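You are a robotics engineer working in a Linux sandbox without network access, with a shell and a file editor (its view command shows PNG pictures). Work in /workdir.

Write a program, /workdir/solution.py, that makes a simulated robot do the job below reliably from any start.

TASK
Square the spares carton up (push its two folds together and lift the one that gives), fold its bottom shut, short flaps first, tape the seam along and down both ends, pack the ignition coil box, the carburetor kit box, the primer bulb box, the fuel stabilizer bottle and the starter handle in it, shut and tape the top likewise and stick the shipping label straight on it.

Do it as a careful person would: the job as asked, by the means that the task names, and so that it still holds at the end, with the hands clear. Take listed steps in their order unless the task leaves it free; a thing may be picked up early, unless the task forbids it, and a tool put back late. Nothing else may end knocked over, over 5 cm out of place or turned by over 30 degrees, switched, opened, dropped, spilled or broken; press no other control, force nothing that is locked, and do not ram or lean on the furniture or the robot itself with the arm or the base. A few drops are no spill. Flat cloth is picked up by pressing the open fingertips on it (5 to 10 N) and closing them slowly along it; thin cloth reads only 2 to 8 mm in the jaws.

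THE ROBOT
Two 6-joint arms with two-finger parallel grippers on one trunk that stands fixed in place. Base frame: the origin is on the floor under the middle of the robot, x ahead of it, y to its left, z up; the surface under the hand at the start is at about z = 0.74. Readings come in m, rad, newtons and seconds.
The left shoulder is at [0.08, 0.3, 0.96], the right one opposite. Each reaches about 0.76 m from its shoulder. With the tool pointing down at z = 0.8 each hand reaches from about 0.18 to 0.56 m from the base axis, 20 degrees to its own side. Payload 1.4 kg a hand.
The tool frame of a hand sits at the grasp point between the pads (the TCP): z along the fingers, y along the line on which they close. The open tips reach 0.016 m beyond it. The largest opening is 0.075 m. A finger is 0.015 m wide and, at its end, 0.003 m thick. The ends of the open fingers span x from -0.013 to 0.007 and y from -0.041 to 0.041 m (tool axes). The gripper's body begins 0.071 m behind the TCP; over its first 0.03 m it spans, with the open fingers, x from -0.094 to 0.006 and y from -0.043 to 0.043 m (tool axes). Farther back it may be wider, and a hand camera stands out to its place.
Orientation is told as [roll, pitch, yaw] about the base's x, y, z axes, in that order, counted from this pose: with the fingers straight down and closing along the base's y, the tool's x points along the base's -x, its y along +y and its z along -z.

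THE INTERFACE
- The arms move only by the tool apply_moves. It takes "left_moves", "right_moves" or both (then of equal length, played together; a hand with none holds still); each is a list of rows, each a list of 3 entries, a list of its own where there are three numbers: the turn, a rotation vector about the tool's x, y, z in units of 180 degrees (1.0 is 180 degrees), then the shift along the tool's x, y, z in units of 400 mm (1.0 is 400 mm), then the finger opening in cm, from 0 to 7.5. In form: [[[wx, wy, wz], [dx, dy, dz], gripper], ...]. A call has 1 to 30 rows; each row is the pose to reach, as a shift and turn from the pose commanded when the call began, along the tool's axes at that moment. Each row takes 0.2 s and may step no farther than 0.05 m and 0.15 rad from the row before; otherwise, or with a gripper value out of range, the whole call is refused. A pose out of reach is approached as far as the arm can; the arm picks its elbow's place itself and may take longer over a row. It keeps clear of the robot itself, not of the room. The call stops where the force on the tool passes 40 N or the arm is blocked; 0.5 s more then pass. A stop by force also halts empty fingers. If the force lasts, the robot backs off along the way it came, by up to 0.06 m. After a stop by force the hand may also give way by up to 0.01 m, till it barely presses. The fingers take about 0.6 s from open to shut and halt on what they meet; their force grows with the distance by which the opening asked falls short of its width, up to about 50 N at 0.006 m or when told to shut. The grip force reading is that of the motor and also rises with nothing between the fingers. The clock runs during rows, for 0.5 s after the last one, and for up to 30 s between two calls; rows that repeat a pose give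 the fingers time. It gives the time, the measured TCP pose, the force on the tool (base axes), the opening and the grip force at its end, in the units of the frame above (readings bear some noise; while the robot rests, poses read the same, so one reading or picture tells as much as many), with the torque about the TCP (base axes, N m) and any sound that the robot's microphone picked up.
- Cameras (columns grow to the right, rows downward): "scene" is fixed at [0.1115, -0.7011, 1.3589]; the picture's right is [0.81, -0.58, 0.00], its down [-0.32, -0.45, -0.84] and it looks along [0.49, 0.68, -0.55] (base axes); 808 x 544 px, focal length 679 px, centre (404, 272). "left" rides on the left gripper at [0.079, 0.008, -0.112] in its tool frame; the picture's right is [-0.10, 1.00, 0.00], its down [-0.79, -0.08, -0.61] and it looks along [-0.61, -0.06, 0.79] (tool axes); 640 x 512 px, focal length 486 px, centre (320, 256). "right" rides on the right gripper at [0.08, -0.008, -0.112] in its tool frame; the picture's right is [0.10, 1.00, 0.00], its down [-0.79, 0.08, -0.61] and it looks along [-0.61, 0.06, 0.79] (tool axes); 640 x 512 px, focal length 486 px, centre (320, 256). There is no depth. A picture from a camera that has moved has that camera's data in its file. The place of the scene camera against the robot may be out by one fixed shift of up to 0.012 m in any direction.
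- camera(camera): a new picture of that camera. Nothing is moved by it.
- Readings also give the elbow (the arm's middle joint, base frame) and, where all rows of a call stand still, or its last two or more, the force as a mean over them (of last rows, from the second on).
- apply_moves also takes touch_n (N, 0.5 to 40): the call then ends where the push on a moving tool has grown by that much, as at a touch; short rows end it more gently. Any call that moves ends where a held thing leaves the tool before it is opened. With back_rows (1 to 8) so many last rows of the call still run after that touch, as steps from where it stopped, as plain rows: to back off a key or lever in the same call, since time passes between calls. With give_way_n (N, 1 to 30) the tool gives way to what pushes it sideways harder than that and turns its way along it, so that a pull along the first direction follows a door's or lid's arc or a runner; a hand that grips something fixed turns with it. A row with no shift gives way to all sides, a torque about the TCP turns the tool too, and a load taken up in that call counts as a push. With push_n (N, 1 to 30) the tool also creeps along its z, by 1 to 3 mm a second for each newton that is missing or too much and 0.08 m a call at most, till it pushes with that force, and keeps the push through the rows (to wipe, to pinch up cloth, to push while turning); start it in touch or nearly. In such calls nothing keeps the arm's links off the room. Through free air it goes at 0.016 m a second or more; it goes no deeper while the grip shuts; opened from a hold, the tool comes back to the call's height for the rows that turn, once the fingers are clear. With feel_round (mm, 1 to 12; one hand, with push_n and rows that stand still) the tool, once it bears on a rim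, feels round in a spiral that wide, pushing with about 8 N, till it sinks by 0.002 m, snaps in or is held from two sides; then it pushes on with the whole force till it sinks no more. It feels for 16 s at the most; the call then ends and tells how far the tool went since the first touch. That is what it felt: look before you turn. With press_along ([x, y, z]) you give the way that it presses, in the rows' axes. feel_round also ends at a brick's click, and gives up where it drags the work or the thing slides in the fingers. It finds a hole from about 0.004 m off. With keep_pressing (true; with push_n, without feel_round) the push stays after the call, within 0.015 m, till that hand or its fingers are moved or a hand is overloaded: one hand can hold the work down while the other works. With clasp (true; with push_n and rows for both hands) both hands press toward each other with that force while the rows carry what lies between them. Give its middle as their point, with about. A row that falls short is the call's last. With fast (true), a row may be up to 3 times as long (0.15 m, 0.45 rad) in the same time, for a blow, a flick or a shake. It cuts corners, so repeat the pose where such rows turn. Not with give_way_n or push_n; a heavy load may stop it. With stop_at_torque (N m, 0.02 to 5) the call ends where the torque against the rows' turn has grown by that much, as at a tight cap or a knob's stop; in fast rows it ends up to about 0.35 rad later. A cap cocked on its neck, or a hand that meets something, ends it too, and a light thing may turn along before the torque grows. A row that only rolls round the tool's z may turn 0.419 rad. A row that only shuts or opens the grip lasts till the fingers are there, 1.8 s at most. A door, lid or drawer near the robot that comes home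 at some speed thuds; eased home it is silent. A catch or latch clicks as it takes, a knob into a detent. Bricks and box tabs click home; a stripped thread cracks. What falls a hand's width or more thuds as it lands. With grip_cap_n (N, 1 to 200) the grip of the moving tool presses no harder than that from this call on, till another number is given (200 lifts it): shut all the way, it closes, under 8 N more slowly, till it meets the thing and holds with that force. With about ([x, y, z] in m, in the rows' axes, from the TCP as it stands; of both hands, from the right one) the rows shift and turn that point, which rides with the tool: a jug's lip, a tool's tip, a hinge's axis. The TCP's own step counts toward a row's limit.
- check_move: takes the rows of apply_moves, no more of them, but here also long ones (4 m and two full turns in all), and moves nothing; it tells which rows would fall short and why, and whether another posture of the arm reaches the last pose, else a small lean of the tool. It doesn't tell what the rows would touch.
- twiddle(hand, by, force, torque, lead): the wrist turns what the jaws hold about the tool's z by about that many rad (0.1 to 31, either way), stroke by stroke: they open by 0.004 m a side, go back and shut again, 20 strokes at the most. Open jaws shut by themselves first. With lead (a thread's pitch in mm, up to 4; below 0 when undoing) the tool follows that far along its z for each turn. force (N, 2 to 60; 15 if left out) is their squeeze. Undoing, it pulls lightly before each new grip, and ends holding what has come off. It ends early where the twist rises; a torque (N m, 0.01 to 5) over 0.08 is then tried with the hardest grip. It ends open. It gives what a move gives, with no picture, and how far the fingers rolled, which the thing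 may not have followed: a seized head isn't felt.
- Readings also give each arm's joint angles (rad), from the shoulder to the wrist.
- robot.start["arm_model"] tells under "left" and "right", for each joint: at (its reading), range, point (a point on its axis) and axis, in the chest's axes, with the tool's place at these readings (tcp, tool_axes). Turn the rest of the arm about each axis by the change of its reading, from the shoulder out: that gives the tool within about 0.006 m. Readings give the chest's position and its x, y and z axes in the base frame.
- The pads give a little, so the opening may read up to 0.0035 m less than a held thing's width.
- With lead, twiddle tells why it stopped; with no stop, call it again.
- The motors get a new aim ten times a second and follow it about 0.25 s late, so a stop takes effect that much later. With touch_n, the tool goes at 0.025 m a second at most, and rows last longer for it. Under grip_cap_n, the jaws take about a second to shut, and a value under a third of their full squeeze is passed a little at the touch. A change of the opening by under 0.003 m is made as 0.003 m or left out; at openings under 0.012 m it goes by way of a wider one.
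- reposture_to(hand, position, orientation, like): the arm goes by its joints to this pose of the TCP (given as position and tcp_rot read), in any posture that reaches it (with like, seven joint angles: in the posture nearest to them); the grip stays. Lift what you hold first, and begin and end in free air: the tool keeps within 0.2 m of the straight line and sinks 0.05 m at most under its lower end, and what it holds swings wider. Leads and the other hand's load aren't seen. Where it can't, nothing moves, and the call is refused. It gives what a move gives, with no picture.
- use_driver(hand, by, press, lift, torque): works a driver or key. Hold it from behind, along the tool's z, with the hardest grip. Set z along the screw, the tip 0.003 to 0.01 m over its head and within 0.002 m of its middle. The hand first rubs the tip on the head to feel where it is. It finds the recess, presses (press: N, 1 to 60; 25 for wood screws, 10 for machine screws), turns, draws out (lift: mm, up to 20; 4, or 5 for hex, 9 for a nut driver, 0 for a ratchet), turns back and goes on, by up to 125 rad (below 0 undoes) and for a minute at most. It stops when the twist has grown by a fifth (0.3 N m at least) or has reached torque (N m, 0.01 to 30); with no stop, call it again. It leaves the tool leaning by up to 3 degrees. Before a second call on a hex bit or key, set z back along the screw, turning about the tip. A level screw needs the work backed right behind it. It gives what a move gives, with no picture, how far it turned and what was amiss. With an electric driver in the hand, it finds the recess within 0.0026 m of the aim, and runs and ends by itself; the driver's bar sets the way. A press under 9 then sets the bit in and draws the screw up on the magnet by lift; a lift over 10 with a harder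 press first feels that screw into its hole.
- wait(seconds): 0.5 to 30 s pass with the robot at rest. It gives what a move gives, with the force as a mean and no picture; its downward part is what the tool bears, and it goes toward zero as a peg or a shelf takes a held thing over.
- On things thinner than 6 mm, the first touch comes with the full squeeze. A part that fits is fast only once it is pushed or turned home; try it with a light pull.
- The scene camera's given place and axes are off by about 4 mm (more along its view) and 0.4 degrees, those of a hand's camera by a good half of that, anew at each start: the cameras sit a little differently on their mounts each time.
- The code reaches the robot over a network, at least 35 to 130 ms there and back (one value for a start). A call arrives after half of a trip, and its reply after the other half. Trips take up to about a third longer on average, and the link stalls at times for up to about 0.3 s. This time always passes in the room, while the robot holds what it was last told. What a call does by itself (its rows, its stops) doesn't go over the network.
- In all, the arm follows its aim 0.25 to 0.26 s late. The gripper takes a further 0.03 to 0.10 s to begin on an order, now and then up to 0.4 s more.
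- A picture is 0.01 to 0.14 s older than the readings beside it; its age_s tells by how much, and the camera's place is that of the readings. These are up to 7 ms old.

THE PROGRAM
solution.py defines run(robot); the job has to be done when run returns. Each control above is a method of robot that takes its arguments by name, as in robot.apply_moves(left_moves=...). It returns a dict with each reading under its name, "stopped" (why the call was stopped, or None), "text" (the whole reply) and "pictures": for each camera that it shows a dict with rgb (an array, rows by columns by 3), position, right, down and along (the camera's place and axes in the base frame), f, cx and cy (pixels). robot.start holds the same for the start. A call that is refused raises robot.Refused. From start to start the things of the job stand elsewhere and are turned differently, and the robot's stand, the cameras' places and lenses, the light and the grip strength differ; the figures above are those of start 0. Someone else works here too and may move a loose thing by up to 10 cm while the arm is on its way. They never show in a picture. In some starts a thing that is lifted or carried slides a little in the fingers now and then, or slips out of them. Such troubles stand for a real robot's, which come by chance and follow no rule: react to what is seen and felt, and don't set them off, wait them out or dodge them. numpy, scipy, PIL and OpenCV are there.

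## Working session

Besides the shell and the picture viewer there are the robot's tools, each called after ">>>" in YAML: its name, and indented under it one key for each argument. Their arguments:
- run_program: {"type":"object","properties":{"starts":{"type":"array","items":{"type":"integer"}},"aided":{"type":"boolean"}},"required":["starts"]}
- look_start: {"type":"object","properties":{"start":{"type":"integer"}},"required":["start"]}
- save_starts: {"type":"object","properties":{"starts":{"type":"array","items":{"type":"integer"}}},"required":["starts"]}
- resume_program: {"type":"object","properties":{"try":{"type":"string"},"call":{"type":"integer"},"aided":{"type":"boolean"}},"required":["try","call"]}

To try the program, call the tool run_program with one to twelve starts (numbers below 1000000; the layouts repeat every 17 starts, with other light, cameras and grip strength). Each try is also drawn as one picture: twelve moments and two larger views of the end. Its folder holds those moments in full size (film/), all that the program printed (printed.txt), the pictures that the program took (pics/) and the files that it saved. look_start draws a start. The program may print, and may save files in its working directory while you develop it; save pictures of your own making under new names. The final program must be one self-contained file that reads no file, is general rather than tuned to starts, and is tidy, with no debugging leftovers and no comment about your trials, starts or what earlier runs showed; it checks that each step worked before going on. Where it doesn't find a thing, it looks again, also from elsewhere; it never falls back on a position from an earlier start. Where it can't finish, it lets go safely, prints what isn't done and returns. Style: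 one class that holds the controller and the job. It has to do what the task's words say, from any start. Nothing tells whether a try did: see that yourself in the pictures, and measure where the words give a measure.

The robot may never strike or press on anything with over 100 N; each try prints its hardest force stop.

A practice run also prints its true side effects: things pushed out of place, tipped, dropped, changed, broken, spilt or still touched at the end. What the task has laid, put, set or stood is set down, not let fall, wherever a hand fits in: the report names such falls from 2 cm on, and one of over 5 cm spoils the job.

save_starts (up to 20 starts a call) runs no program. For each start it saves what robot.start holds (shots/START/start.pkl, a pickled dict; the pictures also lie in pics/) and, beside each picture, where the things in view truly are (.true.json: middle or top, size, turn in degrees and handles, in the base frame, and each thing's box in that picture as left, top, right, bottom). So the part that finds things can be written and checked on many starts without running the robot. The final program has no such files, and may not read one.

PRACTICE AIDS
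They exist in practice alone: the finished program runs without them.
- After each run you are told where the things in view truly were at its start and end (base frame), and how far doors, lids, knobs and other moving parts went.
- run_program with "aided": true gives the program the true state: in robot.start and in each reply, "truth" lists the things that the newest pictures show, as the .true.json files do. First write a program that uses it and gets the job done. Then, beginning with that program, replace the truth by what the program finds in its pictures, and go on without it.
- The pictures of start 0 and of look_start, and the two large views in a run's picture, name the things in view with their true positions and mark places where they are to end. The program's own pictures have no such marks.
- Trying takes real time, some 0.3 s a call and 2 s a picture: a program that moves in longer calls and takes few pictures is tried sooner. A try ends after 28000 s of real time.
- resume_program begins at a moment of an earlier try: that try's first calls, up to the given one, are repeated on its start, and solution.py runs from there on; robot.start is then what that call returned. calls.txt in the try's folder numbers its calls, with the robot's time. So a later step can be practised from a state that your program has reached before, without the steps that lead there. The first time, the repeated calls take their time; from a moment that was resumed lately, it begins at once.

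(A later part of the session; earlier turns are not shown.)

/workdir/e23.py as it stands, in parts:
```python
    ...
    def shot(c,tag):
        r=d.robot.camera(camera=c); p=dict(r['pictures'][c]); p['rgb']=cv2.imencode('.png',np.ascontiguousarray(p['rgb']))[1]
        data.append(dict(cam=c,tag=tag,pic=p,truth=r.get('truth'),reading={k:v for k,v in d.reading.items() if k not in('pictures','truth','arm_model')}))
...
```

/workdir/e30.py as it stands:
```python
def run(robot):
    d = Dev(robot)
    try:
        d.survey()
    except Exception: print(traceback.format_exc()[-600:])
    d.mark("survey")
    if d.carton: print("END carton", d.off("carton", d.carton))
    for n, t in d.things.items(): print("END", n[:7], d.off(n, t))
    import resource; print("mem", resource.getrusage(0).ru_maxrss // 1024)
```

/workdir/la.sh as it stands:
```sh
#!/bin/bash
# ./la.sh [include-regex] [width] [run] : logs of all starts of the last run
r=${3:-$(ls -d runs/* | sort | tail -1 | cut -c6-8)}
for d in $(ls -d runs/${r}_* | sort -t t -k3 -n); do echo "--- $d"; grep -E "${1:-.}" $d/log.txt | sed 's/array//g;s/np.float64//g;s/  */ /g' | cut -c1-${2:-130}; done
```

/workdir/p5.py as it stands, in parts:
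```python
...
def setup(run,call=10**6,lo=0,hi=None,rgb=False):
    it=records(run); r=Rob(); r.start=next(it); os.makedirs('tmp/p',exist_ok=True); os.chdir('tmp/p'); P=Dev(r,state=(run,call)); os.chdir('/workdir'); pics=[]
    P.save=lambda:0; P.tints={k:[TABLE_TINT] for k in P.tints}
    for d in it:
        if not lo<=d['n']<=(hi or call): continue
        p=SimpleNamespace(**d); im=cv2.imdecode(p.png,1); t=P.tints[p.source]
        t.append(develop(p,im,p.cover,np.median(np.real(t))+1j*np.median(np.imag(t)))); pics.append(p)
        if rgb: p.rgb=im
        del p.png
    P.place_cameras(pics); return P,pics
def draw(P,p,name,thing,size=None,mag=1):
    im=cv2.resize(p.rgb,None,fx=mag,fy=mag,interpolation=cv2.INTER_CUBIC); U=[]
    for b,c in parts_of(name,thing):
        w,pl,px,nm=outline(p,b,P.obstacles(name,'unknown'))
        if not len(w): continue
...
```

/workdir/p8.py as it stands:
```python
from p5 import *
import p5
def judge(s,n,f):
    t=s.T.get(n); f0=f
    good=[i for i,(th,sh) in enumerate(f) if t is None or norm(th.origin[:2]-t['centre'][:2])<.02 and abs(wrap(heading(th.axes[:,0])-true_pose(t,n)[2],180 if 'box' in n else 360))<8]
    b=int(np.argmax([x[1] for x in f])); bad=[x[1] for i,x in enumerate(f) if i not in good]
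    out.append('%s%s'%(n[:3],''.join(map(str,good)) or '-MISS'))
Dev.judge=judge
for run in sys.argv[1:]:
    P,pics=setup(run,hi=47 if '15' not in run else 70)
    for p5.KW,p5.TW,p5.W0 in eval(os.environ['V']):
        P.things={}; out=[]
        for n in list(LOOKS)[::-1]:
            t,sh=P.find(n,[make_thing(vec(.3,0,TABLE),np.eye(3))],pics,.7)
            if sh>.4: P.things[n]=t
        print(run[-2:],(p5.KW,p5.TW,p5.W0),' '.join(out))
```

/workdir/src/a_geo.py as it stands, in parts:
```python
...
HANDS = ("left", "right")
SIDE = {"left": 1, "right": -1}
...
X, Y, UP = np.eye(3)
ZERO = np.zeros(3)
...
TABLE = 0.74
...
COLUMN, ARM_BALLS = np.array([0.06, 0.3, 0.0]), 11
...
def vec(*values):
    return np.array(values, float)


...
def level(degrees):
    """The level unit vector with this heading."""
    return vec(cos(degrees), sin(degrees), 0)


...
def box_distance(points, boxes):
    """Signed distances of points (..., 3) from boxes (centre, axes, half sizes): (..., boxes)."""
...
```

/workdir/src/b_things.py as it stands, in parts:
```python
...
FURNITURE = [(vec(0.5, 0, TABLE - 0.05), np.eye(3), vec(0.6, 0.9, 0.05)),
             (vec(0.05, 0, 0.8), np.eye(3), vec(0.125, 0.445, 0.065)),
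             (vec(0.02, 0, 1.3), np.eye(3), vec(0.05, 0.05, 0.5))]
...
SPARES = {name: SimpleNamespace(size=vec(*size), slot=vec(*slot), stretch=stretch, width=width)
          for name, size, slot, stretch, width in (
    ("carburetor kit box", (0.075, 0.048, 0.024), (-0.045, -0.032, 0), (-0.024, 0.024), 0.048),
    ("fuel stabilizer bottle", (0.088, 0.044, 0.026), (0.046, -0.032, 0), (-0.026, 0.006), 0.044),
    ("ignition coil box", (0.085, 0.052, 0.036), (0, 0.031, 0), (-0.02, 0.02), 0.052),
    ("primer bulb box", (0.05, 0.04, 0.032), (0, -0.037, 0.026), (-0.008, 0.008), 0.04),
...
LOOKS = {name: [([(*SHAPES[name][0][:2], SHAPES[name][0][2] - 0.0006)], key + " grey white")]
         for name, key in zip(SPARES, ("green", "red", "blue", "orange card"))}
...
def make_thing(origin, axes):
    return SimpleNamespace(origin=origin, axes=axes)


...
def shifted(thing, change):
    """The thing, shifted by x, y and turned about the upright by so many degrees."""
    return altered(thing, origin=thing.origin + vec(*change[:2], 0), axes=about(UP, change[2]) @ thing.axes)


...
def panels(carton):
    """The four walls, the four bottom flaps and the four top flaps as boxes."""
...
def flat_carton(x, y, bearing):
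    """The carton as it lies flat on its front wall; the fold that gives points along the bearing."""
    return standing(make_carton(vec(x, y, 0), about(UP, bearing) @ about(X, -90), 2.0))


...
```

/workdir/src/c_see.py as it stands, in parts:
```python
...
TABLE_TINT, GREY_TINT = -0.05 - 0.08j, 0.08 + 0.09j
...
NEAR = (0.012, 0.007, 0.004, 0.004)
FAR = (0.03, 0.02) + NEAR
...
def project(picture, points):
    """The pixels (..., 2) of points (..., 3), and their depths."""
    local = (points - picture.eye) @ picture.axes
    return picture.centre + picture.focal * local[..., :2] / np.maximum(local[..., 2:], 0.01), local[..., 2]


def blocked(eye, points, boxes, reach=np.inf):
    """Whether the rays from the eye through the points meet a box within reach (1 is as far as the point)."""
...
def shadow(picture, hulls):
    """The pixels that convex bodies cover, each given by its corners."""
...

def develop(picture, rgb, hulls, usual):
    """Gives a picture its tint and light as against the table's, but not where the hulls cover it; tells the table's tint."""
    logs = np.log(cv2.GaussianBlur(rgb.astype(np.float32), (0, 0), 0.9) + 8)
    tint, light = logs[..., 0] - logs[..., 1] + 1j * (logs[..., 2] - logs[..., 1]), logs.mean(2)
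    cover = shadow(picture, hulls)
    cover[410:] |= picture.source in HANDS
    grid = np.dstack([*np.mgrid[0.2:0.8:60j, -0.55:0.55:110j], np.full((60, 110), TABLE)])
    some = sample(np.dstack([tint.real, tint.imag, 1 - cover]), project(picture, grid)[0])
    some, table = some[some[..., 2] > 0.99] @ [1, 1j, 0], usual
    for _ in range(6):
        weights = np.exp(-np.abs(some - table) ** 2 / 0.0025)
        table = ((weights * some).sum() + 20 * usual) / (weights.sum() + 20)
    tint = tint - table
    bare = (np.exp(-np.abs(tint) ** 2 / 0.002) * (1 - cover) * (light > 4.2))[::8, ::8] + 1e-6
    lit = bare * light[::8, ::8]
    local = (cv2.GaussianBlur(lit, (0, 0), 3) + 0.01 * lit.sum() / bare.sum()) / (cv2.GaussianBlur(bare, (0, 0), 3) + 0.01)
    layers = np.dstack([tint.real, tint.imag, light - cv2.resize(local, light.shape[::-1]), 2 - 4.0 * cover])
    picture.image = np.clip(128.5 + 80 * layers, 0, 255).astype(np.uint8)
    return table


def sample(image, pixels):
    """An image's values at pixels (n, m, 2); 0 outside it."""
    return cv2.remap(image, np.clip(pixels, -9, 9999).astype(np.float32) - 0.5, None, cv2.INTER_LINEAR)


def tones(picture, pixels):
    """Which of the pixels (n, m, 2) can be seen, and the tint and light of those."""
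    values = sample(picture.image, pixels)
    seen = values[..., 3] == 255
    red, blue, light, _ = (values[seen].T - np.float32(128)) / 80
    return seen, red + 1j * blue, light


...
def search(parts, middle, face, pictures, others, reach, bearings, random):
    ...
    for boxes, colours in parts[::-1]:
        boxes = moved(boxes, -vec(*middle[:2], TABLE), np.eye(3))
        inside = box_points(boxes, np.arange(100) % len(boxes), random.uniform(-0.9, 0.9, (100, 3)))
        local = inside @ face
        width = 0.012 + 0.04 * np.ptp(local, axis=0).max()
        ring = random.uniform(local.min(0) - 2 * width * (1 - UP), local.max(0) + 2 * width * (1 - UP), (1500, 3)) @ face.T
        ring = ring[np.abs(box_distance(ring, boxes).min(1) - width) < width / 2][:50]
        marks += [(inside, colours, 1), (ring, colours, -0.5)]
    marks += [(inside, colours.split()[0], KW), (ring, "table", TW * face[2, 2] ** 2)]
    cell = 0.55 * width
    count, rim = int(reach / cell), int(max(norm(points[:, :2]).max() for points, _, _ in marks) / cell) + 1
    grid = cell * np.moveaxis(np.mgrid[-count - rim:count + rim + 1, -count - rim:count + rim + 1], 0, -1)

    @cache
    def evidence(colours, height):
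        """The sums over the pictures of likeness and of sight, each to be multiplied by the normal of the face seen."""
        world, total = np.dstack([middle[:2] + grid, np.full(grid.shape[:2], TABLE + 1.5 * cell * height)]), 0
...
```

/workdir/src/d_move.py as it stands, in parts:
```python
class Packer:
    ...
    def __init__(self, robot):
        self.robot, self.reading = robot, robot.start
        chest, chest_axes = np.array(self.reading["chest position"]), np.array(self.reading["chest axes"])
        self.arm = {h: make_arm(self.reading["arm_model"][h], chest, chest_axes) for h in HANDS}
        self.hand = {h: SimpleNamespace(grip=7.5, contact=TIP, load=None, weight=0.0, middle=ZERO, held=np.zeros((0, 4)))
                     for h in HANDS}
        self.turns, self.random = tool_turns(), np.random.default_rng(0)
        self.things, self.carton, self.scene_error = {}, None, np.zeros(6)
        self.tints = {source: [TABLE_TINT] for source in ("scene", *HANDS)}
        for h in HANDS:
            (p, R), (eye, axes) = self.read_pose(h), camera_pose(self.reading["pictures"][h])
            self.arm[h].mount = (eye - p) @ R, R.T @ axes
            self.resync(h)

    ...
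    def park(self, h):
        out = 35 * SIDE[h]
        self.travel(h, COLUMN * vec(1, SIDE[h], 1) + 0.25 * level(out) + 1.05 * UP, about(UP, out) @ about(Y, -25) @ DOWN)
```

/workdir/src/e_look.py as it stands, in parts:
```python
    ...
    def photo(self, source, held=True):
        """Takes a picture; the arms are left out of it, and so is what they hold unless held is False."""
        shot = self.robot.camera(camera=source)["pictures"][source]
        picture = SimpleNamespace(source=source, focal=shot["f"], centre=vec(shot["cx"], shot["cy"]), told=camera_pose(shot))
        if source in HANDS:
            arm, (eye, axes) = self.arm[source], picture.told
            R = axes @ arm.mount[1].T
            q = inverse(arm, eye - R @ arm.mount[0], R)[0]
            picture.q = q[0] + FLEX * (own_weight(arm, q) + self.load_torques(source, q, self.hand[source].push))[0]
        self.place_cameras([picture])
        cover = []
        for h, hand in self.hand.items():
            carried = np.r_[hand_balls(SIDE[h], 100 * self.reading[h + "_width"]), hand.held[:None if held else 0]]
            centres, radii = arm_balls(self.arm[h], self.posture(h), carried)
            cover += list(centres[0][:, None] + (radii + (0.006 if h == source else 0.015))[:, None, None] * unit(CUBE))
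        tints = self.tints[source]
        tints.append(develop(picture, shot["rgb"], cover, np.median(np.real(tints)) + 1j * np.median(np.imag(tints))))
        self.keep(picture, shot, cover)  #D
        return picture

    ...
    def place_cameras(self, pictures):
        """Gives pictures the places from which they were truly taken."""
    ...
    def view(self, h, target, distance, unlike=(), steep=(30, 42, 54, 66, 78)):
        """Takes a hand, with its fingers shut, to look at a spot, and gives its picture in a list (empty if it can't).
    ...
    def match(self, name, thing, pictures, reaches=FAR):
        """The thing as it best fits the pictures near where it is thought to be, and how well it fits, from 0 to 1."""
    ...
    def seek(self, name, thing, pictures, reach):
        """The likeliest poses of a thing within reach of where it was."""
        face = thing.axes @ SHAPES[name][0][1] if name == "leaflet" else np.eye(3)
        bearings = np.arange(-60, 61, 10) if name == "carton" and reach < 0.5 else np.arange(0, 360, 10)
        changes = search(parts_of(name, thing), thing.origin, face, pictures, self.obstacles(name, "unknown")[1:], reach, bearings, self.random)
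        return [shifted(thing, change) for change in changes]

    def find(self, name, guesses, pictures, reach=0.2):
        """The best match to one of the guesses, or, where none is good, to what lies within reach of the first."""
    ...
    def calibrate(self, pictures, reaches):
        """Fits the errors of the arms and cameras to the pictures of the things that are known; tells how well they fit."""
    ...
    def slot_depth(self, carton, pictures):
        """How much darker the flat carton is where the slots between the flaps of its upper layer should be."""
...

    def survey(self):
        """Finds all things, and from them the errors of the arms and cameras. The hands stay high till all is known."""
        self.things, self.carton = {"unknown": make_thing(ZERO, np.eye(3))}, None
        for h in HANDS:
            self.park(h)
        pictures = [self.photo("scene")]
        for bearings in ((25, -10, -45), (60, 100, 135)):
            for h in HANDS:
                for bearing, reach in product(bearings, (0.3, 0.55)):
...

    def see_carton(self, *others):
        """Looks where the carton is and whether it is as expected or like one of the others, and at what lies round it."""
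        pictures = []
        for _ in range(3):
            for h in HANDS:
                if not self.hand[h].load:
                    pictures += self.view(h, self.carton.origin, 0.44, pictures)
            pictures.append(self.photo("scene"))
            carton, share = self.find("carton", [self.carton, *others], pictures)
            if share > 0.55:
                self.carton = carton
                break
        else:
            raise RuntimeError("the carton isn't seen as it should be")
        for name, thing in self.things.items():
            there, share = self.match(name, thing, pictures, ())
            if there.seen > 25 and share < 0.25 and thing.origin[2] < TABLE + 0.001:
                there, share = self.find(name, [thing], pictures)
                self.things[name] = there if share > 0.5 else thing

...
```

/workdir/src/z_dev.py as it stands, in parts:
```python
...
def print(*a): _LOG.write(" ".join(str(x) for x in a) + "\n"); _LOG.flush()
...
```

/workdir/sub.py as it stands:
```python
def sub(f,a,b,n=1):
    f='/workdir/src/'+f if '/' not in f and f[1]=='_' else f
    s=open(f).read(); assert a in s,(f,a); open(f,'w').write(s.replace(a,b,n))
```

View /workdir/v/a.png

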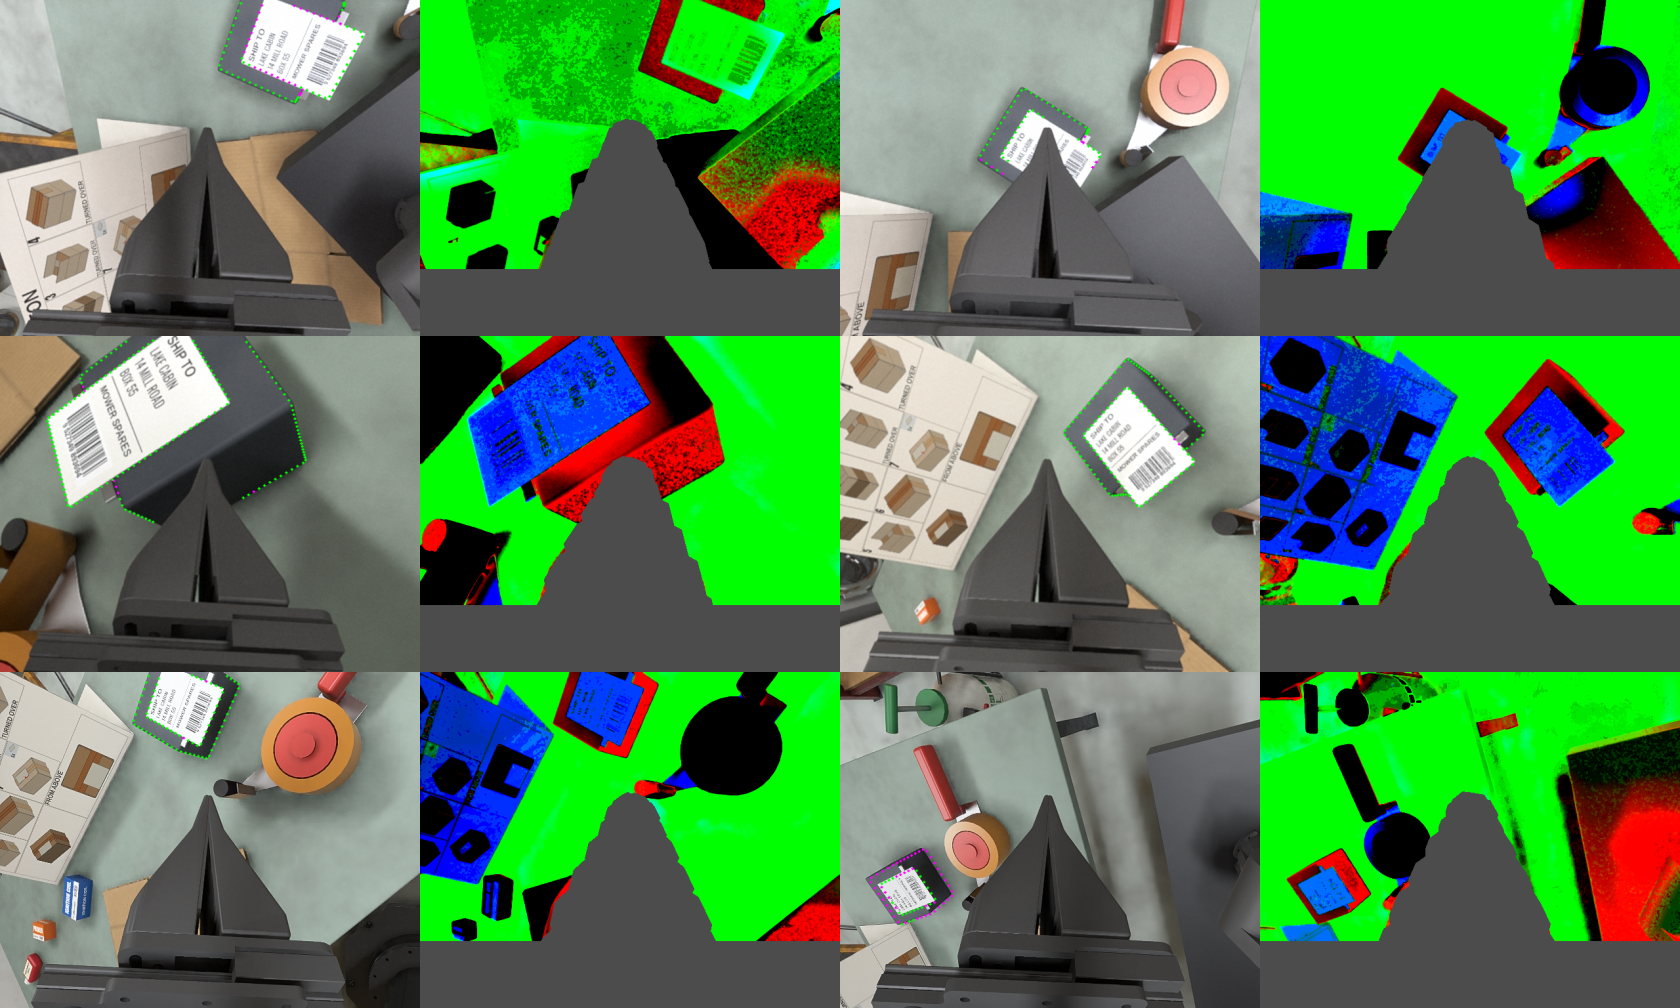

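```bash
cd /workdir; python3 - <<'E'
from sub import sub
s=open('src/c_see.py').read(); i=s.index('def develop('); j=s.index('def sample(')
s=s[:i]+'''def develop(rgb, cover):
    """A picture's four layers: two of tint as against a usual table's, light, and whether it is uncovered."""
    logs = np.log(cv2.GaussianBlur(rgb.astype(np.float32), (0, 0), 0.9) + 8)
    layers = [logs[..., 0] - logs[..., 1] - TABLE_TINT.real, logs[..., 2] - logs[..., 1] - TABLE_TINT.imag,
              logs.mean(2) - 4.4, 2 - 4 * cover.astype(np.float32)]
    return np.clip(128.5 + 80 * np.dstack(layers), 0, 255).astype(np.uint8)


def balance(picture, table):
    """Makes a developed picture's tint and light count from those of the table."""
    red, blue, light, free = (picture.image.transpose(2, 0, 1) - np.float32(128)) / 80
    red, blue = red - table.real, blue - table.imag
    bare = (np.exp(-(red ** 2 + blue ** 2) / 0.002) * (free > 0) * (light > -0.2))[::8, ::8] + 1e-6
    lit = bare * light[::8, ::8]
    local = (cv2.GaussianBlur(lit, (0, 0), 3) + 0.01 * lit.sum() / bare.sum()) / (cv2.GaussianBlur(bare, (0, 0), 3) + 0.01)
    picture.image[..., :3] = np.clip(128.5 + 80 * np.dstack([red, blue, light - cv2.resize(local, light.shape[::-1])]), 0, 255)


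def table_tint(pictures, spots):
    """The most common tint near the usual that developed pictures show at these spots of the table."""
    tints = [tones(picture, project(picture, spots[None, ~blocked(picture.eye, spots, FURNITURE[1:], 1)])[0])[1]
             for picture in pictures]
    tints = np.concatenate([[0]] + [tint[np.abs(tint) < 0.2] for tint in tints])
    table = np.median(tints.real) + 1j * np.median(tints.imag)
    for _ in range(6):
        table = np.average(tints, weights=np.exp(-np.abs(tints - table) ** 2 / 0.002))
    return complex(table)


'''+s[j:]
open('src/c_see.py','w').write(s)
sub('c_see.py','''    return cv2.remap(image, np.clip(pixels, -9, 9999).astype(np.float32) - 0.5, None, cv2.INTER_LINEAR)''','''    return cv2.remap(image, np.clip(pixels, -9, 9999).astype(np.float32) - 0.5, None, cv2.INTER_LINEAR)''')
sub('e_look.py','''        tints = self.tints[source]
        tints.append(develop(picture, shot["rgb"], cover, np.median(np.real(tints)) + 1j * np.median(np.imag(tints))))
''','''        hidden = shadow(picture, cover)
        hidden[410:] |= source in HANDS
        picture.image = develop(shot["rgb"], hidden)
        if self.tints:
            balance(picture, self.tints[source])
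''')
sub('d_move.py','''        self.things, self.carton, self.scene_error = {}, None, np.zeros(6)
        self.tints = {source: [TABLE_TINT] for source in ("scene", *HANDS)}
''','''        self.things, self.carton, self.scene_error, self.tints = {}, None, np.zeros(6), {}
''')
sub('e_look.py','''    def survey(self):''','''    def learn_tints(self, pictures):
        """Takes each camera's tint from the table round the flat carton."""
        spots = (self.carton.origin + self.random.uniform(-0.27, 0.27, (3000, 3))) * vec(1, 1, 0) + TABLE * UP
        spots = spots[np.abs(box_distance(spots, panels(self.carton)).min(1) - 0.04) < 0.025]
        self.tints = {source: table_tint([picture for picture in pictures if picture.source == source], spots)
                      for source in ("scene", *HANDS)}
        for picture in pictures:
            balance(picture, self.tints[picture.source])

    def survey(self):''')
sub('p5.py',"P.save=lambda:0; P.tints={k:[TABLE_TINT] for k in P.tints}","P.save=lambda:0")
sub('p5.py',"; t=P.tints[p.source]","")
sub('p5.py',"t.append(develop(p,im,p.cover,np.median(np.real(t))+1j*np.median(np.imag(t)))); pics.append(p)","hid=shadow(p,p.cover); hid[410:]|=p.source in HANDS; p.image=develop(im,hid); pics.append(p)")
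sub('p5.py',"    P.place_cameras(pics); return P,pics","""    P.place_cameras(pics)
    if run<'071' and pics: P.learn_tints(pics)
    else:
        for p in pics: balance(p,P.tints[p.source])
    return P,pics""")
sub('p8.py',"    for p5.KW","    print(np.round(list(P.tints.values()),2))\n    for p5.KW")
E
export V="[(1,1,.5),(1.5,.5,1)]"; time (python3 p8.py 070_start{0,5,9} > tmp/o1 &  python3 p8.py 070_start{3,13,15} > tmp/o2; wait); cat tmp/o1 tmp/o2
```

```text
[-0.04+0.02j  0.02-0.03j -0.02+0.01j]
t0 (1, 1, 0.5) tap024 lab02 lea4 sta0 pri023 ign034 fue03 car012
t0 (1.5, 0.5, 1) tap013 lab0 lea2 sta03 pri24 ign015 fue01 car01
[-0.01+0.01j -0.03+0.02j -0.03+0.02j]
t5 (1, 1, 0.5) tap023 lab03 lea04 sta0 pri034 ign012 fue025 car012
t5 (1.5, 0.5, 1) tap024 lab03 lea03 sta04 pri015 ign0123 fue02 car0124
[-0.04+0.04j -0.02+0.02j -0.04+0.02j]
t9 (1, 1, 0.5) tap013 lab15 lea012345 sta03 pri02 ign234 fue03 car0123
t9 (1.5, 0.5, 1) tap014 lab15 lea012345 sta04 pri02 ign15 fue02 car013
[-0.01-0.03j -0.01-0.02j -0.02-0.01j]
t3 (1, 1, 0.5) tap023 lab0 lea012345 sta04 pri13 ign0134 fue05 car01
t3 (1.5, 0.5, 1) tap01 lab0 lea012345 sta0 pri024 ign012 fue14 car013
[-0.06+0.02j -0.03+0.01j -0.02+0.j  ]
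13 (1, 1, 0.5) tap024 lab0 lea012345 sta0 pri04 ign012 fue13 car0145
13 (1.5, 0.5, 1) tap024 lab0 lea012345 sta04 pri24 ign014 fue13 car01
[-0.02-0.j    0.02-0.01j -0.02+0.02j]
15 (1, 1, 0.5) tap02 lab0 lea1 sta04 pri023 ign015 fue035 car01
15 (1.5, 0.5, 1) tap02 lab3 lea02 sta0 pri123 ign014 fue13 car01
real	1m22.402s
user	2m40.978s
sys	0m0.675s
```

```bash
cd /workdir; python3 - <<'E'
from sub import sub
sub('c_see.py','colours.split()[0], KW), (ring, "table", TW * face[2, 2] ** 2)]','colours.split()[0], 1), (ring, "table", face[2, 2] ** 2)]')
sub('c_see.py','+ W0)','+ 0.5)')
s=open('src/e_look.py').read(); i=s.index('    def survey(self):'); j=s.index('    def see_carton(')
s=s[:i]+'''    def find_flat_carton(self, pictures):
        """Finds the flat carton and, from it, roughly the errors of the arms and cameras; adds to the pictures."""
        self.carton = self.seek("carton", flat_carton(0.3, 0, 0), pictures, 0.7)[0]
        for h in HANDS:
            for _ in range(3):
                pictures += self.view(h, self.carton.origin, 0.48, pictures)
            self.park(h)
        self.calibrate(pictures, (0.05, 0.04) + FAR)
        self.carton = max((shifted(self.carton, (0, 0, a)) for a in (0, 180)), key=lambda c: self.slot_depth(c, pictures))
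        if self.calibrate(pictures, FAR) < 0.65:
            raise RuntimeError("the flat carton wasn't seen well")
        self.learn_tints(pictures)

    def survey(self):
        """Finds all things, and from them the errors of the arms and cameras. The hands stay high till all is known."""
        self.things, self.carton, self.tints = {"unknown": make_thing(ZERO, np.eye(3))}, None, {}
        for h in HANDS:
            self.park(h)
        pictures = [self.photo("scene")]
        for bearings, reaches in (((25, -10, -45), (0.3, 0.55)), ((60, 100, 135), (0.3, 0.5)), ((80, 45, 5, -30), (0.42, 0.65))):
            for h in HANDS:
                for bearing, reach in product(bearings, reaches):
                    pictures += self.view(h, COLUMN * vec(1, SIDE[h], 1) + reach * level(SIDE[h] * bearing) + TABLE * UP, 0.52)
                self.park(h)
            if self.carton is None:
                self.find_flat_carton(pictures)
            for name in [name for name in LOOKS if name not in self.things][::-1]:
                thing, share = self.find(name, [make_thing(vec(0.3, 0, TABLE), np.eye(3))], pictures, 0.7)
                if share > (0.4 if name == "leaflet" else 0.48):
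                    self.things[name] = thing
            missing = [name for name in LOOKS if name not in self.things]
            if not missing:
                break
        else:
            raise RuntimeError("not found: " + ", ".join(missing))
        del self.things["unknown"]
        for h, names in (("left", list(SPARES)[:3]), ("right", ("tape gun", "label feeder"))):
            for distance in (0.26, 0.33, 0.26, 0.33):
                pictures += self.view(h, self.carton.origin, distance, pictures)
            for name in names:
                pictures += self.view(h, self.things[name].origin, 0.26, pictures)
            self.park(h)
        self.calibrate(pictures, NEAR)
        if self.match("carton", self.carton, pictures, ())[1] < 0.7:
            raise RuntimeError("the carton has moved while it was being looked at")

'''+s[j:]
open('src/e_look.py','w').write(s)
E
./b2.sh e30.py; python3 fk.py 3 500
```

```text
    d.survey()
    ~~~~~~~~^^
  File "/workdir/solution.py", line 1089, in survey
    raise RuntimeError("not found: " + ", ".join(missing))
RuntimeError: not found: label feeder

MARK survey call 107 t 154.4 cpu 27
END carton -2 -5 -0 mm 0.6 deg sk 2/2
END unknown at 0.000 0.000 0
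END tape gu at 0.402 -0.355 93
END leaflet at 0.759 0.043 -92
END starter -2 -7 mm 0.5 deg
END primer  -6 -9 mm -2.5 deg
END ignitio -8 -5 mm 1.4 deg
END fuel st -3 -8 mm 0.1 deg
END carbure -3 -6 mm -0.3 deg
mem 201

cpu 25.6
```

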